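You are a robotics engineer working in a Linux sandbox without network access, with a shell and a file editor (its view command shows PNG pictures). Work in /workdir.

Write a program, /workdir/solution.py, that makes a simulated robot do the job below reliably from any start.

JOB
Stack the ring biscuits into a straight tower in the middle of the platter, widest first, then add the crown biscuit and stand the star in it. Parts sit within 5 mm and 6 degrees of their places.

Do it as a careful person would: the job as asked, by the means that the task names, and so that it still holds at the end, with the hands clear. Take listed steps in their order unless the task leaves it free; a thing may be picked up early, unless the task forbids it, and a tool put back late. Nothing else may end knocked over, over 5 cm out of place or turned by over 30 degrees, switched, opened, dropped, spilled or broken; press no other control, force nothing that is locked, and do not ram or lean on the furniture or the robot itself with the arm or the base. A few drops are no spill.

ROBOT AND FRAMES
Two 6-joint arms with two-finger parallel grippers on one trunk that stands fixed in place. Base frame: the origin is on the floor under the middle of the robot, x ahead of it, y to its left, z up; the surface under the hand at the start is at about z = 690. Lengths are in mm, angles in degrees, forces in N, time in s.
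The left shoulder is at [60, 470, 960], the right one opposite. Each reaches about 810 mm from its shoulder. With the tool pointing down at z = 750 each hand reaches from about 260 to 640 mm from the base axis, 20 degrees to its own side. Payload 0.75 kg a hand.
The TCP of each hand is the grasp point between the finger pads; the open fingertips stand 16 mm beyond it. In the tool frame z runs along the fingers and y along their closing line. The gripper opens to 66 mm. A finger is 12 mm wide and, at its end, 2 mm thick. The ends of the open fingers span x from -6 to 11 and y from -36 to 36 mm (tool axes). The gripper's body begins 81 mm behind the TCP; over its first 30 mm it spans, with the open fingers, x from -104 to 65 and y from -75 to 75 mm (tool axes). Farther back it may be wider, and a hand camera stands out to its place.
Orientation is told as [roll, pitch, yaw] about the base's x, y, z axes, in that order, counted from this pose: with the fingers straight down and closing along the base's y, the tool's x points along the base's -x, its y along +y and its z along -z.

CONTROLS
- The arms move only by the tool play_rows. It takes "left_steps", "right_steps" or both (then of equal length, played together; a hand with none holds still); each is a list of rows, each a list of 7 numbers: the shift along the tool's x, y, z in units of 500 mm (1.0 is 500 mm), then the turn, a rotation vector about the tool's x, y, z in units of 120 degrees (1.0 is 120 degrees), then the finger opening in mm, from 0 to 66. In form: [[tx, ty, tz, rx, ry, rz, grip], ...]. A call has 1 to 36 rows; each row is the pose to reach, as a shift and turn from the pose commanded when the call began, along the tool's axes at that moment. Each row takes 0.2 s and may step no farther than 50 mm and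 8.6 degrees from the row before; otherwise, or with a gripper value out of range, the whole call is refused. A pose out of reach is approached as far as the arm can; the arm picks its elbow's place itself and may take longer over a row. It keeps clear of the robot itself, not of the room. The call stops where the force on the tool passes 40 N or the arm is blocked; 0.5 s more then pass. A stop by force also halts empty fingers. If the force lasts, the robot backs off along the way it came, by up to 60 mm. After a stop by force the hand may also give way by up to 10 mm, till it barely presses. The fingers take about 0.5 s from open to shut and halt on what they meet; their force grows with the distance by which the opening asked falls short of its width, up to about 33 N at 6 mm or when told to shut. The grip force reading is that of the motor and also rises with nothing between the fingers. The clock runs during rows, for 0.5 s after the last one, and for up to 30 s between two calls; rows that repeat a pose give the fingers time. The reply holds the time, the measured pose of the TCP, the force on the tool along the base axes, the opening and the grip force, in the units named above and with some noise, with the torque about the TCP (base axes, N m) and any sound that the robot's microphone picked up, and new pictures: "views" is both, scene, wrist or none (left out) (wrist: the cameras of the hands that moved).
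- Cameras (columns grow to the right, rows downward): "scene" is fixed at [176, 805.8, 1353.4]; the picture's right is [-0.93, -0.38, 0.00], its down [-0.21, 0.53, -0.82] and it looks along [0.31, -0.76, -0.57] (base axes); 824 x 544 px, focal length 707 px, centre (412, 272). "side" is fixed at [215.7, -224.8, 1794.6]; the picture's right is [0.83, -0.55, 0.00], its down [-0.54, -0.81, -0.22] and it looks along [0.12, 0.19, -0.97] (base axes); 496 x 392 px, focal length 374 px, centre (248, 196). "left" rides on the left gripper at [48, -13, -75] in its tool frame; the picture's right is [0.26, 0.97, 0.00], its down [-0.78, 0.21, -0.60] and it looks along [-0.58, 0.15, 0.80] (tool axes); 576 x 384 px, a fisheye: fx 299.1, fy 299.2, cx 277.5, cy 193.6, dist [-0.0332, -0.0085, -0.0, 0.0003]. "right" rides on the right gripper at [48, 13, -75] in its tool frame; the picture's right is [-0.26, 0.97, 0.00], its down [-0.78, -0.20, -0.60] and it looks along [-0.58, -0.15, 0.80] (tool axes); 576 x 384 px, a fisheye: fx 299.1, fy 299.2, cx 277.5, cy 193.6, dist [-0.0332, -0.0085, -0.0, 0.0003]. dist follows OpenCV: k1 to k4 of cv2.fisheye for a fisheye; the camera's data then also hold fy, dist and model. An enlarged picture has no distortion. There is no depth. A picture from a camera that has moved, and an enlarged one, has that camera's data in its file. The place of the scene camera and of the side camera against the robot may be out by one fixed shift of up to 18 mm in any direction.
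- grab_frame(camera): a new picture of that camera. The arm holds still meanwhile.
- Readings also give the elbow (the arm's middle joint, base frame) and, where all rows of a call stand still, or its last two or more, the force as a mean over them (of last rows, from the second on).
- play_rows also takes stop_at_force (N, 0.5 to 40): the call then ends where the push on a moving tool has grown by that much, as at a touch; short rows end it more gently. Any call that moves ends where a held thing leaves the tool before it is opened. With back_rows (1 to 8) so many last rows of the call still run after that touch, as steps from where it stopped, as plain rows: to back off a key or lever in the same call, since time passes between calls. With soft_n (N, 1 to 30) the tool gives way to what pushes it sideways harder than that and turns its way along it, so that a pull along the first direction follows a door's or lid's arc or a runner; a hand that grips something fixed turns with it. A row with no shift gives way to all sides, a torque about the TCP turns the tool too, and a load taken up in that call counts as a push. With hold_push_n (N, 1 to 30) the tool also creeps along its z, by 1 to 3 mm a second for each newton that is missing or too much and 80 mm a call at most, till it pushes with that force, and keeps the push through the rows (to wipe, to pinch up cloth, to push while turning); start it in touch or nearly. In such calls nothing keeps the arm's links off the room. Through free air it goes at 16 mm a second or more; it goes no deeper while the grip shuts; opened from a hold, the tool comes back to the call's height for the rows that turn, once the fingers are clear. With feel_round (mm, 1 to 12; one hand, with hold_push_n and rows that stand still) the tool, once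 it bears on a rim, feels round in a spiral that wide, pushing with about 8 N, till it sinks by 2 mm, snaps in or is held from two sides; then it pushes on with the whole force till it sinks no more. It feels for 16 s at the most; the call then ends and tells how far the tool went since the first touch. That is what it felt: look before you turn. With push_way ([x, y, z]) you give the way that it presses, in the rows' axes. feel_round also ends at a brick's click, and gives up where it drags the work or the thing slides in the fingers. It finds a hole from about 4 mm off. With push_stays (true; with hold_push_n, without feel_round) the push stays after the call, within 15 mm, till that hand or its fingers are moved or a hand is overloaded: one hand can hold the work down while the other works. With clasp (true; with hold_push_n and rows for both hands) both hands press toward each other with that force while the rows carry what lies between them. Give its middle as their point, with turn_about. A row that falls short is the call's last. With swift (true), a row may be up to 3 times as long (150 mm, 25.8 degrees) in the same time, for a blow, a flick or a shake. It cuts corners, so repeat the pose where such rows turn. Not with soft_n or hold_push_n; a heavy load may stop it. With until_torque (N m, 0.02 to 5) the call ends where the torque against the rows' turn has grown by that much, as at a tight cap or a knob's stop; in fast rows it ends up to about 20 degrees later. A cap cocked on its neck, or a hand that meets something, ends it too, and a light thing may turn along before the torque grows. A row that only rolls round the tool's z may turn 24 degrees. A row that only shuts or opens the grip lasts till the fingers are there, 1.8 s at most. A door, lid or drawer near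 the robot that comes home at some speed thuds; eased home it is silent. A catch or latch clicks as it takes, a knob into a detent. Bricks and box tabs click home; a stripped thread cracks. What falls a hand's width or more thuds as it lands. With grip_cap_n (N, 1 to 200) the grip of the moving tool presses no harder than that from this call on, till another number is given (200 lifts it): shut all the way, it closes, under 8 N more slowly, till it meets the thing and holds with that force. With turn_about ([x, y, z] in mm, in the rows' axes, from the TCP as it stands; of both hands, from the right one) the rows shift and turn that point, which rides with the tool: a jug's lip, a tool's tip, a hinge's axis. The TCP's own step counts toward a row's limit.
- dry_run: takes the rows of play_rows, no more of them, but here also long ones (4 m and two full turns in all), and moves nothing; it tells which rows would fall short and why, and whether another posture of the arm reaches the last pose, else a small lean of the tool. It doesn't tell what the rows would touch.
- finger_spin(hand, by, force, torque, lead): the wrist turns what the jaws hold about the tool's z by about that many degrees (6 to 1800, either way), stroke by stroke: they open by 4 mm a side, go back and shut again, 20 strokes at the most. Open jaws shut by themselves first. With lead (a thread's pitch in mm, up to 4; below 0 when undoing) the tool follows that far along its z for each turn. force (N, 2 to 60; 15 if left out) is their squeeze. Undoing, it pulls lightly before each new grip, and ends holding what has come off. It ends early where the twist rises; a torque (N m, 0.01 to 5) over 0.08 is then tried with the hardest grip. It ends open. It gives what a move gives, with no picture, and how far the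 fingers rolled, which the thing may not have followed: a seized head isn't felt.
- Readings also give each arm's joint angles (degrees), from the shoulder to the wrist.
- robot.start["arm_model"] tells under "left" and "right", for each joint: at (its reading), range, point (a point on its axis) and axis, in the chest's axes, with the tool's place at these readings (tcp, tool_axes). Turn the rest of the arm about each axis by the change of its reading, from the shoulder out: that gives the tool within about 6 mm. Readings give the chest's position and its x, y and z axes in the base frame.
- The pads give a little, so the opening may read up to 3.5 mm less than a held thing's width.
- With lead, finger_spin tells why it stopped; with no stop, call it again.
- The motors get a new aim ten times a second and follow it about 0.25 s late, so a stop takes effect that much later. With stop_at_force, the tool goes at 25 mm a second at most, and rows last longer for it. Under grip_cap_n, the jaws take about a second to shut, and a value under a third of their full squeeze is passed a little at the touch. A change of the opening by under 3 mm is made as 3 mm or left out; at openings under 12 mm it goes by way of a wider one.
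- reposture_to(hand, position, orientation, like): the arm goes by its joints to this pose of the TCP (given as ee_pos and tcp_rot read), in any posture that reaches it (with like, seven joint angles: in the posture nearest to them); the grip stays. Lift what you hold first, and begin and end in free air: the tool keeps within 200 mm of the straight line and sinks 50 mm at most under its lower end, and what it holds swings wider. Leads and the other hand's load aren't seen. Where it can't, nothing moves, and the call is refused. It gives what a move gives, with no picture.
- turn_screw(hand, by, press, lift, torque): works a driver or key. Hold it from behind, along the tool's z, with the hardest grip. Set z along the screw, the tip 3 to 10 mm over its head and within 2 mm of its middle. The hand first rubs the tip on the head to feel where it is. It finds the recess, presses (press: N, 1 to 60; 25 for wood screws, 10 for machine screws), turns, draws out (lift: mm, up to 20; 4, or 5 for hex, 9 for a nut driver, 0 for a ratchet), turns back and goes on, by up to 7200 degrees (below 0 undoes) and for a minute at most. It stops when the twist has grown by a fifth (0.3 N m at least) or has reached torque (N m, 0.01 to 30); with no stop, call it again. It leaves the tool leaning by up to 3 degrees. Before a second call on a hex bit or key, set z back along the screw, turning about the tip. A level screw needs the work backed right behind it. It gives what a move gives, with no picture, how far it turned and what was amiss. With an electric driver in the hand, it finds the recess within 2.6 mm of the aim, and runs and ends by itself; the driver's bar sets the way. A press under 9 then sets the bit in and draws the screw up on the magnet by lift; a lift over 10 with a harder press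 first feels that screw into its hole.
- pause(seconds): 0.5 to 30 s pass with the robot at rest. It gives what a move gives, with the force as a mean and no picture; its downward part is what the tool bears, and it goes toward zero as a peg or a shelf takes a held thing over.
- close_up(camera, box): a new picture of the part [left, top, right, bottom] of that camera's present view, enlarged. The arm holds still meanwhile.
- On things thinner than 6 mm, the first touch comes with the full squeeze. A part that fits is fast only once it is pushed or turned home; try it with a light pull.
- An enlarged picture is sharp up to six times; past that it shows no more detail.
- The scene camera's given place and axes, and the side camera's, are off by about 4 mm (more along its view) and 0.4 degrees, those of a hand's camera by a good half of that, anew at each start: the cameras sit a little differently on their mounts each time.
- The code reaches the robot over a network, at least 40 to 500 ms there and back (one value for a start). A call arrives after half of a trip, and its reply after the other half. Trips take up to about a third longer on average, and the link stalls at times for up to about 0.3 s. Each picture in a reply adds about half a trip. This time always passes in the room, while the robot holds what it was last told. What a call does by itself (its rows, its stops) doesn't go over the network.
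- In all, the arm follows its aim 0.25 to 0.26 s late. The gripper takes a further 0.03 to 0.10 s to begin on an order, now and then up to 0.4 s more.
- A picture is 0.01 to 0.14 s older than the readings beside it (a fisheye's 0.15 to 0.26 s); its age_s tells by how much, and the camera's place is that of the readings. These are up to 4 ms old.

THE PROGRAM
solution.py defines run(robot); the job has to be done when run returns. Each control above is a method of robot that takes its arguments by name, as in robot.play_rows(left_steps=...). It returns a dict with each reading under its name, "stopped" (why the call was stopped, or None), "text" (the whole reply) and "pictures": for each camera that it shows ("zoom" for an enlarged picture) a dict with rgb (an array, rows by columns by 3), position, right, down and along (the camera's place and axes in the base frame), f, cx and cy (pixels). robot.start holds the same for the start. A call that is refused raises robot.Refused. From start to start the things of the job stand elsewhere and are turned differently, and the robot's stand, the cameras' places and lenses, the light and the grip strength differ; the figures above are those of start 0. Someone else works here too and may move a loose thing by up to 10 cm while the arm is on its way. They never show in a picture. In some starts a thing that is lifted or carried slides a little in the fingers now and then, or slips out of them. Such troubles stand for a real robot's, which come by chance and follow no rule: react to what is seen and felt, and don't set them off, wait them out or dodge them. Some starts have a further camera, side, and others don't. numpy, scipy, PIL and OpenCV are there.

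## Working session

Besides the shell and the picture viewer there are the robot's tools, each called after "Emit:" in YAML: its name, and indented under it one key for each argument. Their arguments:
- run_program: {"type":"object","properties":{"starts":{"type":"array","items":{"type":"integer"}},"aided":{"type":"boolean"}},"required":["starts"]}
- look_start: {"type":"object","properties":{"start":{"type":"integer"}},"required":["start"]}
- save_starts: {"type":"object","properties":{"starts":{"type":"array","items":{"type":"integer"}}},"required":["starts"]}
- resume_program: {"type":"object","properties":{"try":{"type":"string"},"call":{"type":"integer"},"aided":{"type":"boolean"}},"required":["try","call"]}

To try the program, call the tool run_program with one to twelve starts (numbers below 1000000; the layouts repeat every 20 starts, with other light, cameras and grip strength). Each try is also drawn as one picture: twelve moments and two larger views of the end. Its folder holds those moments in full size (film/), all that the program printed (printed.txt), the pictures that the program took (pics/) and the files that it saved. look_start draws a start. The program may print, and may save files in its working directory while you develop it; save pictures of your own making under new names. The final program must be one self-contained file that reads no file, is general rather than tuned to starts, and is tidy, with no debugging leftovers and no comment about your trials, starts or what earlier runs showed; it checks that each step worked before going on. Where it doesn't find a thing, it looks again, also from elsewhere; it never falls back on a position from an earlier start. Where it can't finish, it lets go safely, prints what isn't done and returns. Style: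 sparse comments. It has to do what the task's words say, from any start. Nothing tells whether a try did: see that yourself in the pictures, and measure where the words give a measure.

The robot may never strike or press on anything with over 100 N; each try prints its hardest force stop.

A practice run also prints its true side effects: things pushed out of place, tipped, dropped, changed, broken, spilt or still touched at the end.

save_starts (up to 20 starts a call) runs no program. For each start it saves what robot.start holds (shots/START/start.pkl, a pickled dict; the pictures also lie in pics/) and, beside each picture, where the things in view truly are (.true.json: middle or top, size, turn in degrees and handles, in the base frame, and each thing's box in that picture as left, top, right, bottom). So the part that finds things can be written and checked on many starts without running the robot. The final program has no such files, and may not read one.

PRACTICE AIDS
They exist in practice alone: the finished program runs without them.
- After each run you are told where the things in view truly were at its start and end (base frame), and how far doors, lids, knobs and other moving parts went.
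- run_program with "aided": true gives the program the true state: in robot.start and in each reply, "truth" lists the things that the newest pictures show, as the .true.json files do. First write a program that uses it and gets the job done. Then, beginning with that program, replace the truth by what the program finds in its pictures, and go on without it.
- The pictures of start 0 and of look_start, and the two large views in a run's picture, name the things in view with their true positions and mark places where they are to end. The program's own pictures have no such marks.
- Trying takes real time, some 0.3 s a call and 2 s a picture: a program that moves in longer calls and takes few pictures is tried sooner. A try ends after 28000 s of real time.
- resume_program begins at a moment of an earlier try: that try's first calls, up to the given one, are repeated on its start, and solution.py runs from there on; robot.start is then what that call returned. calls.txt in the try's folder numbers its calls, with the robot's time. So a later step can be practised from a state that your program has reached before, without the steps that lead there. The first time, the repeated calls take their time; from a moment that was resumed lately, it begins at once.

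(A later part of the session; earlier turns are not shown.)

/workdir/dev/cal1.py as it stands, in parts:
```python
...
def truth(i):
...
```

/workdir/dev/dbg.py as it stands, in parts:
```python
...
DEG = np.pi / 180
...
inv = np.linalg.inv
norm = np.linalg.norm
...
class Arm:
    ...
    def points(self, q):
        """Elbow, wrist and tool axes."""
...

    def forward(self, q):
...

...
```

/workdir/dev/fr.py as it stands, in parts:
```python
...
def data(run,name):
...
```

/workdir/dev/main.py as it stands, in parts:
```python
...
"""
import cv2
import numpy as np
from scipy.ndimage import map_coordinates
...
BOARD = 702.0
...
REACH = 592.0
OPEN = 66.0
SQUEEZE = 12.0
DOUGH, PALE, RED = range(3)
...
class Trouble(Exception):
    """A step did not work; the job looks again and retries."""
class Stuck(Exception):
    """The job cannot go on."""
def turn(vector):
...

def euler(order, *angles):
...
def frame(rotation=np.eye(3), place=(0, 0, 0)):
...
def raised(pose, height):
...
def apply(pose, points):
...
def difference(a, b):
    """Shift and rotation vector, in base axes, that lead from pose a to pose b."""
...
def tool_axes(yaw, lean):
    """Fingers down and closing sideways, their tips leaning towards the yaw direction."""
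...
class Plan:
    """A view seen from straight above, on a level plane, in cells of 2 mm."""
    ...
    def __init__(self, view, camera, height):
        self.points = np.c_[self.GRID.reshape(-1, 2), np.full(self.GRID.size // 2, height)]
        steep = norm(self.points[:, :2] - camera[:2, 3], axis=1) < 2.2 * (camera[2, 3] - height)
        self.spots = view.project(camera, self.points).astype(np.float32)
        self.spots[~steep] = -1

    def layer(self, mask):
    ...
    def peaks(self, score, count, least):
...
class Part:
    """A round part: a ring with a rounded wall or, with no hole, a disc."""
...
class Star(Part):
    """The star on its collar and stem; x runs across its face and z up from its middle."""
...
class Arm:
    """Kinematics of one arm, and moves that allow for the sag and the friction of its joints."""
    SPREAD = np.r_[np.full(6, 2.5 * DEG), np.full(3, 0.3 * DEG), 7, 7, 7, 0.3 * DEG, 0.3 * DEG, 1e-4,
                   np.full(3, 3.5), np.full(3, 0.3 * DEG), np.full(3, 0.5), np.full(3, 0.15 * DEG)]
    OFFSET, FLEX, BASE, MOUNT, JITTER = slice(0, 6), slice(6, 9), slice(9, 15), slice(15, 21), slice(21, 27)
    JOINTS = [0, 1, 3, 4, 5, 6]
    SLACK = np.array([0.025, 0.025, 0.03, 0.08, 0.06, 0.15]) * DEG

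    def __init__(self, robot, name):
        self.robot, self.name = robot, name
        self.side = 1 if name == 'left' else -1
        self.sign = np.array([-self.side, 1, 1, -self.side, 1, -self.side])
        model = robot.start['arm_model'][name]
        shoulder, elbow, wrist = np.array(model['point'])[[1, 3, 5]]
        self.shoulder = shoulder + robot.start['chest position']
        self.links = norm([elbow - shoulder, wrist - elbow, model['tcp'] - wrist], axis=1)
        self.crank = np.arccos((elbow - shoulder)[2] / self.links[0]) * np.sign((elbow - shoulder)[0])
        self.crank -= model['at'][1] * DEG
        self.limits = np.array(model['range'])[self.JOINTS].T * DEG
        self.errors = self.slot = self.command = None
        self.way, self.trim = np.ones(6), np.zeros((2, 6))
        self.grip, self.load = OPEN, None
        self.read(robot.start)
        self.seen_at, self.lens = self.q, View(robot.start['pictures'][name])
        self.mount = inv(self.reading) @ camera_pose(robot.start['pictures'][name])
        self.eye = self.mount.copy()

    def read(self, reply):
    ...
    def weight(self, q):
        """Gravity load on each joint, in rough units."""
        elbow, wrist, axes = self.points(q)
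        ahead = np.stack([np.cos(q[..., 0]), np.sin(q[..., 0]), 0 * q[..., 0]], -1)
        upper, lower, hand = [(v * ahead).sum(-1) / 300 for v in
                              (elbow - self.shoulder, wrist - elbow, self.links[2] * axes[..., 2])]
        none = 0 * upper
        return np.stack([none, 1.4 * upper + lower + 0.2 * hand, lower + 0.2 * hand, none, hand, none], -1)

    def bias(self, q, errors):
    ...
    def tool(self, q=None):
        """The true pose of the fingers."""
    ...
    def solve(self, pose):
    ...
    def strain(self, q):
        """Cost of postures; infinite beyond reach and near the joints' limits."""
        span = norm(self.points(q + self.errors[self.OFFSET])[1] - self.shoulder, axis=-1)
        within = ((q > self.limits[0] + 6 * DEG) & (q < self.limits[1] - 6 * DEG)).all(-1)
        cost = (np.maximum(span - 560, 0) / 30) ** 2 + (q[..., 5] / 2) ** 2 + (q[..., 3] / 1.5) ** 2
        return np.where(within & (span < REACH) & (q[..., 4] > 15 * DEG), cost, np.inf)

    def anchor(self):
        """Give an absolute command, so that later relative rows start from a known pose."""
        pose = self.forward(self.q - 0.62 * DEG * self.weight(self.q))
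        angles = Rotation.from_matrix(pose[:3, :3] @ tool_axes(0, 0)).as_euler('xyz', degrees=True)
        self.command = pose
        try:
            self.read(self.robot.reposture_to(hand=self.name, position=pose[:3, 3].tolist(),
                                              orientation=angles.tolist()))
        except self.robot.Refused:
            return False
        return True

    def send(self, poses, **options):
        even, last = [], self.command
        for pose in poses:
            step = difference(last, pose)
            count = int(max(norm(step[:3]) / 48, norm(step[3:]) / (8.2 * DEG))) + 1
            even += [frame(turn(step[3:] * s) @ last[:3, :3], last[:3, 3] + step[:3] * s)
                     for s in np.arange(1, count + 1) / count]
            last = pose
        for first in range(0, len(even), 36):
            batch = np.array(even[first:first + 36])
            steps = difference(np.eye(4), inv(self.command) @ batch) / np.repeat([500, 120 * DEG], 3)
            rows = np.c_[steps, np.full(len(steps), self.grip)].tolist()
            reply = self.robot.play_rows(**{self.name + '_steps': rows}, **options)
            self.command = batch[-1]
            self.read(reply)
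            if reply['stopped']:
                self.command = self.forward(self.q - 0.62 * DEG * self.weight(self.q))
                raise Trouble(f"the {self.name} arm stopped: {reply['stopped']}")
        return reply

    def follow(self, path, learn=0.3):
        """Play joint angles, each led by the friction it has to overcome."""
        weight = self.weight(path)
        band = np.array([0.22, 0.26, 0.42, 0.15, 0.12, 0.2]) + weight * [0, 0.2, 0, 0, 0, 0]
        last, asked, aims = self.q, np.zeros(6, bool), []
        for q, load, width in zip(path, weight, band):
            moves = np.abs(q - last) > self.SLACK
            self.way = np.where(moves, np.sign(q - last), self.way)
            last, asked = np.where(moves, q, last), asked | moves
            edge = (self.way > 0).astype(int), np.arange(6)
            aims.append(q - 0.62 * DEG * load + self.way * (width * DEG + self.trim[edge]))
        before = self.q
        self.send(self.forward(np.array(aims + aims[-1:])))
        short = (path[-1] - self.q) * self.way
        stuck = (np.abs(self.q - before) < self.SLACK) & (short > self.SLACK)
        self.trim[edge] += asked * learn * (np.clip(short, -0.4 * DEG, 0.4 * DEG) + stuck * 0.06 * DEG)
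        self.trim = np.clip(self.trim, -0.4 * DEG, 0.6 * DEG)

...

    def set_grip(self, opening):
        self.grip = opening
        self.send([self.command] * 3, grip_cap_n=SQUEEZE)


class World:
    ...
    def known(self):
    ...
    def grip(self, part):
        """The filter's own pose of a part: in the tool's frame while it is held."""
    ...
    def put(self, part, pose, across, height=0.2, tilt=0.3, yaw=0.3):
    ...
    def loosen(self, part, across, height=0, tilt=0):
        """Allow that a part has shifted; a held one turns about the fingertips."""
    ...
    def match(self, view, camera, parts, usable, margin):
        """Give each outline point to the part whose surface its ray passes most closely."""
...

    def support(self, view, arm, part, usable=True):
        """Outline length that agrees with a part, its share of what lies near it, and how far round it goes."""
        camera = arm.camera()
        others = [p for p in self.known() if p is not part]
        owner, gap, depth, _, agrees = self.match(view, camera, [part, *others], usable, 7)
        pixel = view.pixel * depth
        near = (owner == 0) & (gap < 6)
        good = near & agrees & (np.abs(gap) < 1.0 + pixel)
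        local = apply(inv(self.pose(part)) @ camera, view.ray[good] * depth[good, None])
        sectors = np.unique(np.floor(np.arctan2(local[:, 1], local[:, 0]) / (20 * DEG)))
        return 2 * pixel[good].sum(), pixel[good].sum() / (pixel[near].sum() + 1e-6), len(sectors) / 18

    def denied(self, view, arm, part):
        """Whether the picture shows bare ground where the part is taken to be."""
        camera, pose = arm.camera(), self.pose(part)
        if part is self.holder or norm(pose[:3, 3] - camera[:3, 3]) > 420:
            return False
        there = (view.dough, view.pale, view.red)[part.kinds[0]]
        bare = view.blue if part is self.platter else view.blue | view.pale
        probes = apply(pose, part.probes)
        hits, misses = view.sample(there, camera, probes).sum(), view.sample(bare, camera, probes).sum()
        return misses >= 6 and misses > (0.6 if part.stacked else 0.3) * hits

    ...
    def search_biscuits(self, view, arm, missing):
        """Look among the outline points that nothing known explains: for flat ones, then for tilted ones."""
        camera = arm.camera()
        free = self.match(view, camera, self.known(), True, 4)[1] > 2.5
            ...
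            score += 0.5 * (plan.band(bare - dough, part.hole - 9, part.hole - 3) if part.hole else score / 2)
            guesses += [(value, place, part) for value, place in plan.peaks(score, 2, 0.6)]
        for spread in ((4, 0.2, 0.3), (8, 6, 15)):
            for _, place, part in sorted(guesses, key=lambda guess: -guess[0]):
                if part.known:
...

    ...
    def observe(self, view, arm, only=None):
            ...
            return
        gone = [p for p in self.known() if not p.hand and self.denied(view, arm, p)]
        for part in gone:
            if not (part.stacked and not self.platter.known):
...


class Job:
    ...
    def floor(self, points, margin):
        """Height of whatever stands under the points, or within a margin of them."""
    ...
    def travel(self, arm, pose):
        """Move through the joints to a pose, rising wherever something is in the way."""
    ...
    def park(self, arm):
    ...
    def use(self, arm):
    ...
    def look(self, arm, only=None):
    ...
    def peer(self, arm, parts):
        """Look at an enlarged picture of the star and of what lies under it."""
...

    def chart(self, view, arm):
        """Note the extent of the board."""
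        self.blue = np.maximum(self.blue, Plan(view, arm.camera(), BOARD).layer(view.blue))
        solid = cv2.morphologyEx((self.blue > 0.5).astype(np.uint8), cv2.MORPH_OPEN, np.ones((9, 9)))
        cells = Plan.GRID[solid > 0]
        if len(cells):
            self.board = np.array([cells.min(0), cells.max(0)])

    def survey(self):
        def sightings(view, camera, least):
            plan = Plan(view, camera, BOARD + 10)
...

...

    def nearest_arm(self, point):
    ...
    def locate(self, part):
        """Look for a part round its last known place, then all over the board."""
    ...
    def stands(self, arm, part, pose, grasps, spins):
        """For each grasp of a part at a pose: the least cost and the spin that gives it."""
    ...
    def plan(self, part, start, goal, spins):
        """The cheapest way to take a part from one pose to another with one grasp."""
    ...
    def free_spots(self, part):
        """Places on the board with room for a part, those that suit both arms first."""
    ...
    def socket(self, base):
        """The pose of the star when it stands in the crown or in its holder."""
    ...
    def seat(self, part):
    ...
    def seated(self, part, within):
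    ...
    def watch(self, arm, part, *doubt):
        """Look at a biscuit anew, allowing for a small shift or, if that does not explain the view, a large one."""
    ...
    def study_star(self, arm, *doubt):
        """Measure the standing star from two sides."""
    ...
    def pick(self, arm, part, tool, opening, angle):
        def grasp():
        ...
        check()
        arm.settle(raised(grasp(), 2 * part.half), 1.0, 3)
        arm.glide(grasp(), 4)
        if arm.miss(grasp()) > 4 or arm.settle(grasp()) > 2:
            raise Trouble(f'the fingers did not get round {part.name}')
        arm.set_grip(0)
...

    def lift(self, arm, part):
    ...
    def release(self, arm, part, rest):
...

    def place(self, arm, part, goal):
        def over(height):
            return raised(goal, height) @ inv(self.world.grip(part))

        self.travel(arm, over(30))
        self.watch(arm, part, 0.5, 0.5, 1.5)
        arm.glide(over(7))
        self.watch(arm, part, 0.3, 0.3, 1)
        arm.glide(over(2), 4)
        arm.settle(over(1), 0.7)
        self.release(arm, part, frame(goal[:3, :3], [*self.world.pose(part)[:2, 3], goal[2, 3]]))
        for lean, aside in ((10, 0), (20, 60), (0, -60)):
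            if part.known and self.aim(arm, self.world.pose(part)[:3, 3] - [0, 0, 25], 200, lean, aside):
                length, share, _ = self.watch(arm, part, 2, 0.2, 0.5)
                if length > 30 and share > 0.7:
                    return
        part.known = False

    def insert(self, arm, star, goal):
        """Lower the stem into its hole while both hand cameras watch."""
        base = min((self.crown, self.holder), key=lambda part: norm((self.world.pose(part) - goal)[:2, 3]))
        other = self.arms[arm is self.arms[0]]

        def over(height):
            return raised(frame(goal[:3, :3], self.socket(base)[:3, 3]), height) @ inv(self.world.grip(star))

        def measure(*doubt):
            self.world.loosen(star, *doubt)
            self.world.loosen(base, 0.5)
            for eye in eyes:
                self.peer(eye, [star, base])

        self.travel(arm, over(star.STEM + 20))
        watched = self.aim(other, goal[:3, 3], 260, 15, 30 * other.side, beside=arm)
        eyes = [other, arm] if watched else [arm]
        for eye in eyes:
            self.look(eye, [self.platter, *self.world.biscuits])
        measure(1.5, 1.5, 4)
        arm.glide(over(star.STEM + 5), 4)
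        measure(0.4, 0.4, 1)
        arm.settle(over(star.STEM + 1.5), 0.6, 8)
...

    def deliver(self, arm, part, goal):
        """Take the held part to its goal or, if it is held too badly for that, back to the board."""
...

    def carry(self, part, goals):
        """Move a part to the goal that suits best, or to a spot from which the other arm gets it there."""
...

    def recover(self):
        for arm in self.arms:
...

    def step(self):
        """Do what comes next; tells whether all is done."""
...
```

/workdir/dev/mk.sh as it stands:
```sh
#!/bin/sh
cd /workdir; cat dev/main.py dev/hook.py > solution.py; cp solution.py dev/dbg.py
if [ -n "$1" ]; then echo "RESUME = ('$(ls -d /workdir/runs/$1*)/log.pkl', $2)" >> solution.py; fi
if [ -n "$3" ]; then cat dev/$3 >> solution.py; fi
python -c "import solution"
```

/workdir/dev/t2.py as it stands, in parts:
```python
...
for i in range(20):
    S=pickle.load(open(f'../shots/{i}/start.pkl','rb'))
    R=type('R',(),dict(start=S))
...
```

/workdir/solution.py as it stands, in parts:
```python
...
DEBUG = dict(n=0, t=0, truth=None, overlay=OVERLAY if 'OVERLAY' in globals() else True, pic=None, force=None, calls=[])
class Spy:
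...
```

```bash
cd /workdir/dev; cat > t1.py <<'E'
from dbg import *
L=pickle.load(open('../runs/013_start4/log.pkl','rb'))
for n,(a,s,t) in sorted(L['snaps'].items()):
    if n>40:break
    x=s['x'][54:].reshape(-1,6)
    print(n,a,x[10,:3],s['parts'][10]['known'],x[11,:3],s['parts'][11]['known'])
E
python t1.py; python mont.py 013_start4 12 29 35 37
```

```text
6 left [0. 0. 0.] False [0. 0. 0.] False
8 left [0. 0. 0.] False [0. 0. 0.] False
10 left [0. 0. 0.] False [0. 0. 0.] False
12 left [0. 0. 0.] False [0. 0. 0.] False
18 left [0. 0. 0.] False [ 234.  -374.9  708.5] True
20 left [0. 0. 0.] False [ 233.9 -375.   708.5] True
23 right [0. 0. 0.] False [ 233.9 -374.9  708.5] True
25 right [0. 0. 0.] False [ 234.  -374.8  708.5] True
27 right [0. 0. 0.] False [ 234.  -374.8  708.5] True
29 right [0. 0. 0.] False [ 234.  -374.2  708.5] True
35 right [0. 0. 0.] False [ 234.5 -375.5  708.5] True
37 right [0. 0. 0.] False [ 234.8 -376.1  708.5] True
40 left [0. 0. 0.] False [ 234.8 -376.1  708.5] True
```

View /workdir/dev/m.png

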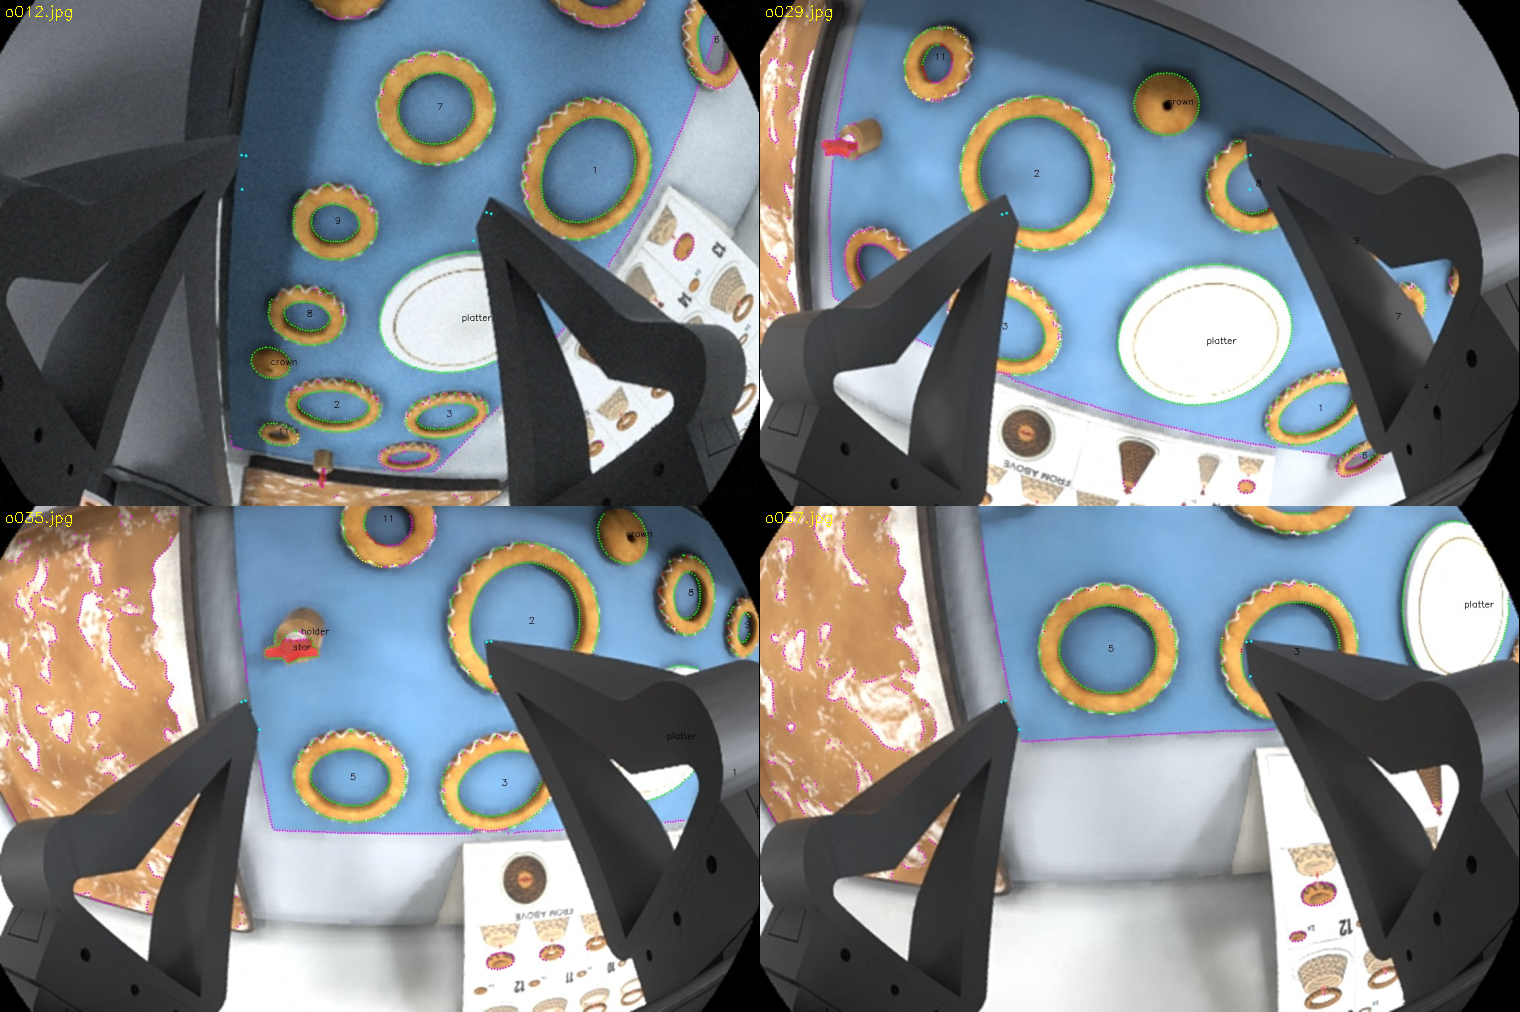

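```bash
cd /workdir/dev; cat > fr5.py <<'E'
from fr import *
rows=[]
for run in ('006','009','013_start3','013_start4','013_start12'):
    L=pickle.load(open(glob.glob(f'/workdir/runs/{run}*')[0]+'/log.pkl','rb'))
    ks=np.array(sorted(L['snaps']))
    for name in ('left','right'):
        arm,D=data(run,name)
        for d in D:
            k=ks[np.searchsorted(ks,d['n'])] if d['n']<=ks[-1] else ks[-1]
            load=L['snaps'][k][1]['arms'][name=='right']['load'] if d['grip']==0 else None
            if d['grip']==0 and not load: continue
            m=0 if not load or not load.startswith('ring') else (63.5-4*int(load.split()[1]))/59.5
            Q=d['Q'];dq=d['q']-d['q0'];s=np.sign(dq);w=d['w']
            ok=(abs(dq)>np.array([1,2,3,3,3,3])*DEG)&(Q[-1]*s>=(Q*s).max(0)-0.02*DEG)
            if d['z']<745: continue
            e,wr,ax=arm.points(d['q']);t=arm.forward(d['q'])[:3,3];ah=np.array([np.cos(d['q'][0]),np.sin(d['q'][0]),0])
            lev=np.array([0,(t-arm.shoulder)@ah,(t-e)@ah,0,(t-wr)@ah,0])/300
            fa=(wr-e)/norm(wr-e)
            w4=np.cross(ax[:,2],[0,0,-1])@fa
            rows.append((ok,s,w,m*lev,(d['q']-Q[-1])/DEG,w4,(e-arm.shoulder)@ah/300,(wr-e)@ah/300,(t-wr)@ah/300))
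ok,s,w,ml,y,w4,up,lo,ha=[np.array(c) for c in zip(*rows)]
for j in range(6):
    o=ok[:,j]
    cols=dict(c=1+0*w4,s=-s[:,j])
    if j in(1,2,4): cols.update(w=w[:,j],sw=-s[:,j]*abs(w[:,j]),m=ml[:,j])
    if j==3: cols.update(w4=w4)
    if j==0: cols.update(sw=-s[:,j]*w[:,1])
    X=np.array(list(cols.values())).T[o];c=np.linalg.lstsq(X,y[o,j],rcond=None)[0];r=y[o,j]-X@c
    print(j+1,o.sum(),{k:'%.3f±%.3f'%(v,e) for k,v,e in zip(cols,c,r.std()*np.sqrt(np.diag(inv(X.T@X))))},'%.2f'%r.std())
    if j in(1,2):
        cols=dict(s=-s[:,j],sw=-s[:,j]*abs(w[:,j]),m=ml[:,j],up=up,lo=lo,ha=ha)
        X=np.array(list(cols.values())).T[o];c=np.linalg.lstsq(X,y[o,j],rcond=None)[0];r=y[o,j]-X@c
        print('   ',{k:'%.3f±%.3f'%(v,e) for k,v,e in zip(cols,c,r.std()*np.sqrt(np.diag(inv(X.T@X))))},'%.2f'%r.std())
E
python fr5.py
```

```text
1 309 {'c': '0.010±0.006', 's': '0.373±0.023', 'sw': '-0.051±0.012'} 0.11
2 437 {'c': '0.072±0.052', 's': '0.081±0.052', 'w': '0.601±0.027', 'sw': '0.344±0.026', 'm': '0.084±0.014'} 0.17
    {'s': '0.152±0.057', 'sw': '0.311±0.028', 'm': '0.075±0.016', 'up': '0.914±0.045', 'lo': '0.624±0.036', 'ha': '0.098±0.072'} 0.17
3 301 {'c': '-0.077±0.168', 's': '0.407±0.168', 'w': '0.649±0.178', 'sw': '0.018±0.178', 'm': '0.017±0.059'} 0.27
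    {'s': '0.438±0.160', 'sw': '-0.027±0.171', 'm': '0.018±0.060', 'up': '0.087±0.066', 'lo': '0.523±0.040', 'ha': '0.016±0.157'} 0.27
4 192 {'c': '0.020±0.016', 's': '0.098±0.018', 'w4': '0.583±0.090'} 0.22
5 402 {'c': '0.022±0.017', 's': '0.054±0.021', 'w': '0.540±0.096', 'sw': '0.374±0.108', 'm': '0.225±0.194'} 0.24
6 254 {'c': '-0.006±0.015', 's': '0.276±0.015'} 0.24
```

```bash
cd /workdir/dev; cp main.py main_v2.py; python - <<'E'
s=open('main.py').read()
a=s.index("    def follow(self, path");b=s.index("    def set_grip(")
s=s[:a]+'''    def follow(self, path):
        """Play joint angles, each led by the friction that it has to overcome."""
        weight = self.weight(path)
        band = (self.FRICTION[0] + self.FRICTION[1] * np.abs(weight)) * DEG
        last, way, aims = self.q, np.zeros(6), []
        for q, load, width in zip(path, weight, band):
            moves = np.abs(q - last) > self.SLACK
            way, last = np.where(moves, np.sign(q - last), way), np.where(moves, q, last)
            aims.append(q - self.SAG * load + way * width)
        self.send(self.forward(np.array(aims + aims[-1:])))

    def glide(self, pose, pace=8.0):
        """A straight move of the true tool."""
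        start = self.tool()
        step = difference(start, pose)
        count = int(1.3 * max(norm(step[:3]) / pace, norm(step[3:]) / (0.25 * pace * DEG))) + 2
        share = np.sin(np.arange(1, count + 1) / count * 1.2)[:, None] / np.sin(1.2)
        self.follow(self.solve(frame(turn(share * step[3:]) @ start[:3, :3], start[:3, 3] + share * step[:3])))

    def run_up(self, pose, height):
        """A pose above this one from which every joint has a clear way to go; that lands most exactly."""
        goal = self.solve(pose)
        slope = difference(self.tool(goal), self.tool(goal + 1e-4 * np.eye(6))) / 1e-4
        steps = np.array(list(product(*[(-step, step) for step in self.RUN_UP])))
        steps[:, 1] = (height - steps @ slope[:, 2]) / slope[1, 2]
        aside = norm(steps @ slope[:, :2], axis=1) + 2000 * np.maximum(steps[:, 1] + 1.0 * DEG, 0)
        return self.tool(goal + steps[aside.argmin()])

    def miss(self, pose):
        return norm((self.tool() - pose)[:3, 3])

    def settle(self, pose, within):
        """Small corrections scatter; so try a few and take the first good one."""
        for attempt in range(6):
            if self.miss(pose) < within + 0.2 * attempt:
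                break
            self.follow(self.solve(frame(self.tool()[:3, :3], pose[:3, 3]))[None])
        return self.miss(pose)

'''+s[b:]
s=s.replace("import cv2\n","from itertools import product\n\nimport cv2\n",1)
s=s.replace("""    SLACK = np.array([0.025, 0.025, 0.03, 0.08, 0.06, 0.15]) * DEG
""","""    SAG = 0.63 * DEG
    FRICTION = np.array([[0.28, 0.1, 0.42, 0.1, 0.06, 0.25], [0, 0.335, 0, 0, 0.35, 0]])
    SLACK = np.array([0.05, 0.05, 0.08, 0.1, 0.1, 0.15]) * DEG
    RUN_UP = np.array([0.6, 0, 1.8, 1.0, 1.5, 0]) * DEG
""")
s=s.replace("0.62 * DEG * self.weight(self.q)","self.SAG * self.weight(self.q)")
s=s.replace("        self.way, self.trim = np.ones(6), np.zeros((2, 6))\n","")
s=s.replace("""        none = 0 * upper
        return np.stack([none, 1.4 * upper + lower + 0.2 * hand, lower + 0.2 * hand, none, hand, none], -1)
""","""        twist = np.cross(wrist - elbow, axes[..., 2])[..., 2] / -400
        return np.stack([0 * hand, 1.4 * upper + lower + 0.2 * hand, lower + 0.2 * hand, twist, hand, 0 * hand], -1)
""")
s=s.replace("""        within = ((q > self.limits[0] + 6 * DEG) & (q < self.limits[1] - 6 * DEG)).all(-1)
        cost = (np.maximum(span - 560, 0) / 30) ** 2 + (q[..., 5] / 2) ** 2 + (q[..., 3] / 1.5) ** 2
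""","""        within = ((q > self.limits[0] + self.MARGIN) & (q < self.limits[1] - self.MARGIN)).all(-1)
        cost = (np.maximum(span - 550, 0) / 30) ** 2 + (q[..., 5] / 2) ** 2 + (q[..., 3] / 1.5) ** 2
        cost += (np.maximum(q[..., 1] / DEG - 62, 0) / 5) ** 2 + (np.maximum(30 - q[..., 4] / DEG, 0) / 15) ** 2
""")
s=s.replace("    SAG = 0.63","    MARGIN = np.array([6, 1.5, 6, 6, 6, 6]) * DEG\n    SAG = 0.63")
open('main.py','w').write(s)
E
python - <<'E'
import sys;sys.path.insert(0,'/workdir/dev')
from main import *
import pickle
S=pickle.load(open('/workdir/shots/4/start.pkl','rb'))
a=Arm(type('R',(),dict(start=S)),'right')
q=np.array([30,40,80,30,50,0])*DEG
e,w,ax=a.points(q);fa=(w-e)/norm(w-e)
print(np.cross(ax[:,2],[0,0,-1])@fa, a.weight(q))
E
cat > e2.py <<'E'

def run(robot):
    spy = Spy(robot)
    job = Job(spy)
    DEBUG['file'] = open('dbg.txt', 'w')
    arm = job.arms[1]
    for a in job.arms: a.anchor()
    job.use(arm)
    rng = np.random.default_rng(0)
    R = {}
    def note(k, pose): R.setdefault(k, []).append(difference(pose, arm.tool()) * U)
    for i in range(22):
        while 1:
            p = np.array([rng.uniform(330, 560), rng.uniform(-350, 0), rng.uniform(800, 880)])
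            pose = frame(tool_axes(np.arctan2(*(p - arm.shoulder)[1::-1]) + rng.uniform(-.5, .5), rng.uniform(0, .6)), p)
            if arm.strain(arm.solve(pose)) < 2 and arm.strain(arm.solve(raised(pose, 60))) < 4: break
        job.travel(arm, raised(pose, 60)); note('travel', raised(pose, 60))
        arm.glide(raised(pose, 14), 12); note('down46', raised(pose, 14))
        arm.glide(pose, 4); note('down14', pose)
        n = DEBUG['n']; arm.settle(pose, 0.7); note('settle', pose); R.setdefault('n', []).append([DEBUG['n'] - n] * 6)
        arm.glide(raised(pose, 30), 5); note('up30', raised(pose, 30))
        up = arm.run_up(pose, 14); R.setdefault('runup', []).append(difference(pose, up) * U)
        arm.glide(up); arm.glide(pose, 4); note('ru4', pose)
        arm.glide(up); arm.glide(pose, 8); note('ru8', pose)
        arm.glide(up); arm.glide(pose, 2); note('ru2', pose)
        arm.glide(raised(pose, -7), 2); note('down7', raised(pose, -7))
    np.set_printoptions(precision=2)
    for k, v in R.items():
        v = np.array(v); print(k, v.mean(0), v.std(0), np.abs(v).max(0))
    q = np.array([30, 60, 55, 0, 50, 0]) * DEG
    job.travel(arm, raised(arm.forward(q), 150))
    for j2 in (67, 68, 69, 69.7, 70.5):
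        q[1] = j2 * DEG; q[2] = 32 * DEG; q[4] = 20 * DEG
        st = difference(np.eye(4), inv(arm.command) @ arm.forward(q)) / np.repeat([500, 120 * DEG], 3)
        print(j2, robot.dry_run(right_steps=[[*st, 66]])['text'][:200])
E
cd ..; sh dev/mk.sh; cat dev/e2.py >> solution.py
```

```text
-0.3317069740844692 [ 0.          2.00897777  0.89603331 -0.24879494  0.14978356  0.        ]
```

Emit:
run_program:
  starts: [4]
  aided: true

```text
start 4: the program ran to its end; ended at 537 s after 288 calls; force stops 0; side effects: none; picture: runs/016_start4/film.png
truly, at the start (base frame, mm): ring biscuit middle [459.0, 130.0, 708.0], turned -90.0 degrees; ring biscuit middle [314.0, -260.0, 708.0], turned -50.0 degrees; ring biscuit middle [474.0, -250.0, 708.0], turned -10.0 degrees; ring biscuit middle [387.0, 300.0, 708.0], turned -30.0 degrees; ring biscuit middle [469.0, -395.0, 708.0], turned 70.0 degrees; ring biscuit middle [544.0, 315.0, 708.0], turned 160.0 degrees; ring biscuit middle [309.0, 135.0, 708.0], turned 150.0 degrees; ring biscuit middle [254.0, -95.0, 708.0], turned -170.0 degrees; ring biscuit middle [259.0, 20.0, 708.0], turned -130.0 degrees; ring biscuit middle [249.0, -370.0, 708.0], turned -90.0 degrees; ring biscuit middle [224.0, 210.0, 708.0], turned -50.0 degrees; crown biscuit middle [224.0, -185.0, 711.0], turned -90.0 degrees; sugar star middle [329.0, -430.0, 737.0], turned -90.0 degrees; cake platter middle [409.0, -60.0, 708.0], turned -90.0 degrees; long blue board middle [359.0, -60.0, 712.0], turned -90.0 degrees; tower leaflet middle [671.0, -59.0, 823.0], turned -91.0 degrees
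truly, at the end (base frame, mm): ring biscuit middle [459.0, 130.0, 708.0], turned -90.0 degrees; ring biscuit middle [314.0, -260.0, 708.0], turned -50.0 degrees; ring biscuit middle [474.0, -250.0, 708.0], turned -10.0 degrees; ring biscuit middle [387.0, 300.0, 708.0], turned -30.0 degrees; ring biscuit middle [469.0, -395.0, 708.0], turned 70.0 degrees; ring biscuit middle [544.0, 315.0, 708.0], turned 160.0 degrees; ring biscuit middle [309.0, 135.0, 708.0], turned 150.0 degrees; ring biscuit middle [254.0, -95.0, 708.0], turned -170.0 degrees; ring biscuit middle [259.0, 20.0, 708.0], turned -130.0 degrees; ring biscuit middle [249.0, -370.0, 708.0], turned -90.0 degrees; ring biscuit middle [224.0, 210.0, 708.0], turned -50.0 degrees; crown biscuit middle [224.0, -185.0, 711.0], turned -90.0 degrees; sugar star middle [329.0, -430.0, 737.0], turned -90.0 degrees; tower leaflet middle [671.0, -59.0, 823.0], turned -91.0 degrees; cake platter middle [409.0, -60.0, 708.0], turned -90.0 degrees; long blue board middle [359.0, -60.0, 712.0], turned -90.0 degrees
travel [ 0.1   0.46  0.17 -0.05  0.03  0.01] [0.83 0.94 1.14 0.15 0.12 0.16] [1.89 2.02 2.29 0.36 0.27 0.31]
down46 [ 0.24  0.39  0.06 -0.04  0.03 -0.  ] [0.61 0.76 0.56 0.12 0.15 0.16] [1.63 1.58 0.98 0.24 0.33 0.31]
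down14 [ 0.27  0.2  -0.2  -0.03  0.01 -0.05] [0.58 0.49 0.59 0.09 0.12 0.15] [1.33 1.02 1.58 0.2  0.27 0.31]
settle [ 0.12  0.14  0.06 -0.05  0.04 -0.04] [0.45 0.41 0.58 0.16 0.2  0.19] [0.91 0.8  1.59 0.34 0.6  0.38]
n [1.68 1.68 1.68 1.68 1.68 1.68] [1.49 1.49 1.49 1.49 1.49 1.49] [6 6 6 6 6 6]
up30 [ 0.28  0.66 -0.28 -0.05  0.05  0.04] [0.51 0.4  0.54 0.1  0.16 0.14] [1.74 1.48 1.29 0.29 0.34 0.32]
runup [-1.6  -0.36 13.94  1.23 -1.93  0.1 ] [1.35 2.13 0.04 0.89 0.69 0.9 ] [ 3.96  3.23 14.04  2.48  3.42  1.29]
ru4 [ 0.23  0.49  0.03 -0.01 -0.09  0.01] [0.69 0.74 0.6  0.14 0.11 0.17] [1.21 1.85 1.14 0.22 0.22 0.3 ]
ru8 [ 0.32  0.58  0.12  0.05 -0.06  0.02] [0.56 0.73 0.59 0.14 0.13 0.16] [1.44 2.33 1.4  0.34 0.29 0.35]
ru2 [ 0.14  0.71  0.39  0.04 -0.09  0.03] [0.57 0.76 0.48 0.17 0.16 0.21] [1.12 2.09 1.39 0.34 0.38 0.54]
down7 [-0.01  0.29 -0.49 -0.1   0.   -0.01] [0.61 0.54 0.8  0.12 0.14 0.09] [1.36 1.21 2.82 0.42 0.42 0.21]
67 every row is in reach
68 every row is in reach
69 every row is in reach
69.7 right hand would fall short: row 1 (row 1: joint 2 at its end (1 is at the shoulder); short by 4.0 mm and 1.0 degrees; another posture of the arm reaches the last pose)
70.5 right hand would fall short: row 1 (row 1: joint 2 at its end (1 is at the shoulder); short by 6.0 mm and 1.0 degrees; no clear posture reaches the last pose from here)
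```

```bash
cd /workdir/dev; python - <<'E'
s=open('main.py').read()
def cut(a,b,new):
    global s
    i=s.index(a);j=s.index(b,i);s=s[:i]+new+s[j:]
def rep(a,b):
    global s
    assert s.count(a)==1,(a,s.count(a));s=s.replace(a,b)
cut("    def run_up(","    def miss(","")
rep("from itertools import product\n\n","")
rep("    RUN_UP = np.array([0.6, 0, 1.8, 1.0, 1.5, 0]) * DEG\n","")
cut("    def anchor(","    def send(",'''    def anchor(self):
        """Give an absolute command, so that later relative rows start from a known pose."""
        pose = self.resting()
        angles = Rotation.from_matrix(pose[:3, :3] @ tool_axes(0, 0)).as_euler('xyz', degrees=True)
        with suppress(self.robot.Refused):
            reply = self.robot.reposture_to(hand=self.name, position=pose[:3, 3].tolist(), orientation=angles.tolist())
            self.read(reply)
            self.command = self.resting() if reply['stopped'] else pose

    def resting(self):
        """The command under which the arm would sag to where it is."""
        return self.forward(self.q - self.SAG * self.weight(self.q))

''')
rep("import cv2\n","from contextlib import suppress\n\nimport cv2\n")
rep("        self.errors = self.slot = self.command = None\n","        self.errors = self.slot = None\n")
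rep("        self.read(robot.start)\n","        self.read(robot.start)\n        self.command = self.resting()\n")
rep("                self.command = self.forward(self.q - self.SAG * self.weight(self.q))\n","                self.command = self.resting()\n")
rep("""{reply['stopped']}")
        return reply
""","""{reply['stopped']}")
""")

cut("    def support(","    def denied(",'''    def supports(self, view, arm, parts, usable=True):
        """For each part: the outline length that agrees with it, its share of what lies near, how far round it goes."""
        camera, found = arm.camera(), {}
        owner, gap, depth, _, agrees = self.match(view, camera, parts, usable, 7)
        pixel = view.pixel * depth
        for n, part in enumerate(parts):
            near = (owner == n) & (gap < 6)
            good = near & agrees & (np.abs(gap) < 1.0 + pixel)
            local = apply(inv(self.pose(part)) @ camera, view.ray[good] * depth[good, None])
            sectors = np.unique(np.floor(np.arctan2(local[:, 1], local[:, 0]) / (20 * DEG)))
            found[part] = 2 * pixel[good].sum(), (pixel[good].sum() + 1e-3) / (pixel[near].sum() + 1e-3), len(sectors) / 18
        return found

    def support(self, view, arm, part, usable=True):
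        return self.supports(view, arm, [part] + [p for p in self.known() if p is not part], usable)[part]

''')
rep("""        steep = norm(self.points[:, :2] - camera[:2, 3], axis=1) < 2.2 * (camera[2, 3] - height)
""","""        steep = norm(self.points[:, :2] - camera[:2, 3], axis=1) < 2.2 * (camera[2, 3] - height)
""")
rep("""            guesses += [(value, place, part) for value, place in plan.peaks(score, 2, 0.6)]
""","""            guesses += [(value, place, part) for value, place in plan.peaks(score, 2, 0.6)
                        if norm([*place, BOARD] - camera[:3, 3]) < NEAR]
""")
rep("norm(pose[:3, 3] - camera[:3, 3]) > 420","norm(pose[:3, 3] - camera[:3, 3]) > NEAR")
rep("OPEN = 66.0\n","NEAR = 400.0\nOPEN = 66.0\n")
rep("""        gone = [p for p in self.known() if not p.hand and self.denied(view, arm, p)]
""","""        gone = [p for p, (length, share, _) in self.supports(view, arm, self.known()).items() if not p.hand and (
            self.denied(view, arm, p) or p.hole and not p.stacked and share < 0.6 and length > 4 * p.radius * share)]
""")
cut("    def chart(","    def survey(",'''    def chart(self, view, arm):
        """Note the extent of the board."""
        self.blue = np.maximum(self.blue, Plan(view, arm.camera(), BOARD).layer(view.blue))
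        solid = cv2.morphologyEx((self.blue > 0.5).astype(np.uint8), cv2.MORPH_OPEN, np.ones((7, 7)))
        count, labels = cv2.connectedComponents(cv2.dilate(solid, np.ones((15, 15))))
        if count > 1:
            cells = Plan.GRID[(labels == np.bincount(labels[solid > 0]).argmax()) & (solid > 0)]
            self.board = np.array([cells.min(0), cells.max(0)])

''')
rep("""        arm.settle(raised(grasp(), 2 * part.half), 1.0, 3)
        arm.glide(grasp(), 4)
        if arm.miss(grasp()) > 4 or arm.settle(grasp()) > 2:
""","""        arm.settle(raised(grasp(), 2 * part.half + 1), 2.5)
        arm.glide(grasp(), 4)
        if arm.miss(grasp()) > 4.5 or arm.settle(grasp(), 0.8 if part is self.star else 1.5) > 2.5:
""")
cut("    def place(","    def deliver(",'''    def place(self, arm, part, goal):
        on_tower = norm((goal - self.seat(part))[:2, 3]) < 1

        def over(height):
            aim = frame(goal[:3, :3], self.seat(part)[:3, 3]) if on_tower else goal
            if norm((aim - goal)[:3, 3]) > 10 or on_tower and self.unfinished()[0] is not part:
                raise Trouble('the platter or the tower has moved')
            tool = aim @ inv(self.world.grip(part))
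            if not np.isfinite(self.cost(arm, tool[None], min(OPEN, arm.opening + 11), part, -1.5)[0]):
                raise Trouble(f'{part.name} has slid in the fingers')
            return raised(tool, height)

        self.travel(arm, over(32))
        self.watch(arm, part, 0.5, 0.5, 1.5)
        for _ in range(3):
            arm.glide(over(11))
            self.watch(arm, part, 0.3, 0.3, 1)
            arm.glide(over(1.3), 4)
            if arm.settle(over(1.3), 1.4) < 1.8:
                break
        self.release(arm, part, frame(goal[:3, :3], [*self.world.pose(part)[:2, 3], goal[2, 3]]))
        part.stacked = on_tower
        for lean, aside in ((10, 0), (20, 60), (0, -60)):
            if part.known and self.aim(arm, self.world.pose(part)[:3, 3] - [0, 0, 25], 200, lean, aside):
                length, share, _ = self.watch(arm, part, 2, 0.2, 0.5)
                if length > 30 and share > 0.7:
                    part.stacked = False
                    return
        part.known = part.stacked = False

    def insert(self, arm, star, goal):
        """Lower the stem into its hole while both hand cameras watch; once in, it draws the crown to the middle."""
        base = min((self.crown, self.holder), key=lambda part: norm((self.world.pose(part) - goal)[:2, 3]))
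        other = self.arms[arm is self.arms[0]]

        def over(height):
            place = self.socket(base)[:3, 3]
            if base is self.crown and height < star.STEM - 10:
                place[:2] += np.clip(self.seat(base)[:2, 3] - place[:2], -2.5, 2.5)
            return raised(frame(goal[:3, :3], place), height) @ inv(self.world.grip(star))

        def measure(*doubt):
            self.world.loosen(star, *doubt)
            self.world.loosen(base, 0.5)
            for eye in eyes:
                self.peer(eye, [star, base])

        self.travel(arm, over(star.STEM + 20))
        watched = self.aim(other, goal[:3, 3], 260, 15, 30 * other.side, beside=arm)
        eyes = [other, arm] if watched else [arm]
        for eye in eyes:
            self.look(eye, [self.platter, *self.world.biscuits])
        measure(1.5, 1.5, 4)
        arm.glide(over(star.STEM + 4), 4)
        measure(0.4, 0.4, 1)
        arm.settle(over(star.STEM + 4), 1.0)
        for height in (star.STEM - 6, star.STEM - 16, 0.8):
            arm.glide(over(height), 3)
            measure(0.3, 0.3, 1)
            if (self.world.pose(star) - self.socket(base))[2, 3] > height + 4:
                raise Trouble('the stem did not go in')
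        arm.settle(over(0.8), 1.5)
        self.park(other)
        self.release(arm, star, frame(goal[:3, :3], self.socket(base)[:3, 3]))
        self.world.loosen(base, 1.5)
        self.study_star(arm, 1, 1, 3)

''')
cut("    def carry(","    def recover(",'''    def route(self, part, goals):
        """How to take a part to the goal that suits best, or to where another grasp gets it there."""
        start = self.world.pose(part)
        way = min((self.plan(part, start, goal, part.SPINS) for goal in goals), key=lambda way: way[0])
        if way[0] > 14 and part is self.star:
            way = min(way, self.plan(part, start, goals[0], Part.SPINS), key=lambda way: way[0])
        elif way[0] > 9:
            least = way[0] - 4
            for spot in self.free_spots(part):
                first = self.plan(part, start, spot, part.SPINS)
                total = first[0] + (self.plan(part, spot, goals[0], part.SPINS)[0] if first[0] < least else 0)
                if total < least:
                    least, way = total, first
        return way

    def carry(self, part, goals):
        cost, *way = self.route(part, goals)
        if not np.isfinite(cost):
            raise Stuck(f'{part.name} is out of reach')
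        arm, tool, opening, angle, goal = way
        self.pick(arm, part, tool, opening, angle)
        self.lift(arm, part)
        self.deliver(arm, part, goal)

''')
cut("    def step(","def run(robot)",'''    def unfinished(self):
        """The parts that are not yet in their places, in their order."""
        sound = self.platter.known
        for part in self.order:
            sound = part.stacked = sound and self.seated(part, 4.0 if part.stacked or part.tries > 2 else 2.6)
        return [part for part in self.order if not part.stacked]

    def askew(self):
        """Whether the star no longer faces the way it did, and an arm can turn it back."""
        pose = self.world.pose(self.star)
        turned = abs(pose[:3, 0] @ self.facing[:, 1]) > np.sin(4.5 * DEG)
        return turned and self.star.tries < 3 and self.plan(self.star, pose, self.seat(self.star), Star.SPINS)[0] < 14

    def step(self):
        """Do what comes next; tells whether all is done."""
        if not self.platter.known:
            self.locate(self.platter)
        left = self.unfinished() or ([self.star] if self.askew() else [])
        if not left:
            return True
        part = left[0]
        for held in left:
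            if held.hand:
                self.deliver(held.hand, held, self.seat(held) if held is part else self.free_spots(held)[0])
                return False
        middle = self.world.pose(self.platter)[:2, 3]
        strays = [p for p in left if p.known and norm(self.world.pose(p)[:2, 3] - middle) < 80 + p.radius]
        if strays and strays != [part]:
            top = max(strays, key=lambda p: self.world.pose(p)[2, 3])
            self.carry(top, self.free_spots(top))
        elif not part.known:
            self.locate(part)
        elif part is self.star and self.facing is None:
            self.study_star(self.nearest_arm(self.world.pose(part)[:3, 3]), 1, 0.2, 0.5)
            if part.known:
                self.facing = euler('Z', np.arctan2(*self.world.pose(part)[1::-1, 0]))
        else:
            part.tries += 1
            self.carry(part, [self.seat(part)])
        return False

    def run(self):
        self.survey()
        troubles = 0
        try:
            for _ in range(60):
                try:
                    if self.step():
                        break
                except Trouble as trouble:
                    troubles += 1
                    if troubles > 12:
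                        raise Stuck(trouble)
                    self.recover()
        except Stuck as reason:
            print('Not done:', reason)
        for arm in self.arms:
            self.park(arm)


''')
open('main.py','w').write(s)
E
cd ..; sh dev/mk.sh; cd dev; cat > pt.py <<'E'
from main import *
import pickle,sys,time
from cal1 import truth
np.set_printoptions(precision=0,suppress=True,linewidth=200)
rng=np.random.default_rng(int(sys.argv[1]))
for i in map(int,sys.argv[2:]) if sys.argv[2:] else range(20):
    S=pickle.load(open(f'../shots/{i}/start.pkl','rb'))
    job=Job(type('R',(),dict(start=S)));W=job.world
    for a in job.arms:
        a.errors[:6]=rng.normal(0,1,6)*[1,1,1,2,2,2]*DEG;a.errors[9:12]=rng.normal(0,5,3)
    off=np.r_[rng.normal(0,6,2),0]
    T=truth(i)
    for t in T:
        c=np.array(t['centre'])+off;n=t['name']
        if n=='ring biscuit': W.put(W.biscuits[int(round((136-max(t['size']))/8))],frame(place=[*c[:2],708.5]),1)
        if 'crown' in n: W.put(job.crown,frame(place=c),1)
        if 'platter' in n: W.put(job.platter,frame(place=c),1);job.board=c[:2]+[[-240,-420],[140,420]]
        if 'star' in n:
            job.facing=euler('Z',np.pi/2);W.put(job.star,frame(job.facing,[*c[:2],750]),1);W.put(job.holder,frame(place=[*c[:2],718]),1)
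    out=[];t0=time.time()
    for p in job.order:
        if not p.known: out.append('?');W.put(p,job.seat(p),1);continue
        for k in range(3):
            way=job.route(p,[job.seat(p)])
            if not np.isfinite(way[0]): out.append(p.name+' INF');W.put(p,job.seat(p),1);break
            W.put(p,way[5],1)
            done=job.seated(p,1)
            out.append('%s%.0f%s'%(way[1].name[0],way[0],'' if done else '>'))
            if done:break
        if p is job.star and np.isfinite(way[0]):
            out.append('keep %.0f'%job.stands(way[1],p,job.seat(p),[(way[2],way[3],0)],p.SPINS)[0][0]+' turn %.0f'%job.plan(p,job.seat(p),job.seat(p),p.SPINS)[0])
    print(i,W.pose(job.platter)[:2,3],' '.join(out),'%.0fs'%(time.time()-t0),flush=True)
E
python pt.py 0
```

```text
0 [511.  -4.] l2 r2 r1 l2 r1 l1 l2 l1 r1 r3 l4 l1 r5 keep 2 turn 4 2s
1 [464.  49.] l1 r2 r1 l0 r2 l0 l0 l0 l0 r4 l2 l0 r4 keep 1 turn 1 2s
2 [502. -64.] l5 r0 r0 l5 r0 l4 l4 r0 r0 r2 l5 r1 r2 keep 1 turn 1 2s
3 [559.   2.] l3 r4 r3 l3 r3 l2 l3 l3 r3 r5 l5 l3 r11 keep 3 turn 9 2s
4 [401. -68.] l2 r0 r0 l2 r0 l1 r1 r1 r0 r2 ring 11 INF r5 r2 keep 0 turn 1 3s
5 [414.  47.] l1 r1 r0 l0 r1 l0 l0 l0 l0 r3 l4 r5 r3 keep 0 turn 1 3s
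6 [445. -53.] l2 r0 r0 l2 r0 l1 l2 r0 r0 r1 l4 r2 r2 keep 0 turn 1 2s
7 [452. -24.] l2 r0 r0 l2 r0 l1 l2 r0 r0 r2 l3 r2 r2 keep 1 turn 1 2s
8 [547. -11.] l3 r3 r2 l3 r2 l2 l3 l2 r2 r4 l4 l3 r7 keep 2 turn 7 2s
9 [456. -56.] l2 r0 r0 l3 r0 l1 l3 r0 r0 r1 l4 r3 r2 keep 0 turn 1 2s
10 [454.  58.] l1 r2 r1 l0 r2 l0 l0 l0 l0 r4 l2 l1 r4 keep 1 turn 1 2s
11 [440.  83.] l1 l1 r2 l0 r3 l0 l0 l0 l0 r5 l3 l3 r6 keep 2 turn 1 2s
12 [554. 104.] l1 r0> l2 r2> l3 l1 r0> l2 l0 l1 l1 l1 r1> l1 l2 l1 r11 keep inf turn 3 10s
13 [451.  49.] l1 r1 r1 l0 r1 l0 l0 l0 l0 r3 l3 l1 r4 keep 1 turn 1 2s
14 [451.  95.] l1 l1 r3 l0 r3 l0 l0 l0 l0 r5 l2 l1 r7 keep 1 turn 1 2s
15 [503.  -6.] l2 r1 r1 l2 r1 l1 l2 l1 r1 r3 l3 l1 r4 keep 1 turn 3 2s
16 [566.  30.] l2 r5 r4 l3 r4 l2 l3 l2 l3 r0> l2 l4 l2 r5 keep inf turn 8 3s
17 [464.  46.] l1 r2 r1 l0 r2 l0 l0 l0 l0 r3 l2 l0 r4 keep 1 turn 1 2s
18 [510.  97.] l1 l1 r1> l1 l0 r0> l1 l0 l0 l0 l0 r0> l0 l2 l0 r6 keep inf turn 1 10s
19 [461.  43.] l1 r1 r1 l0 r1 l0 l0 l0 l0 r3 l2 l0 r4 keep 2 turn 1 2s
```

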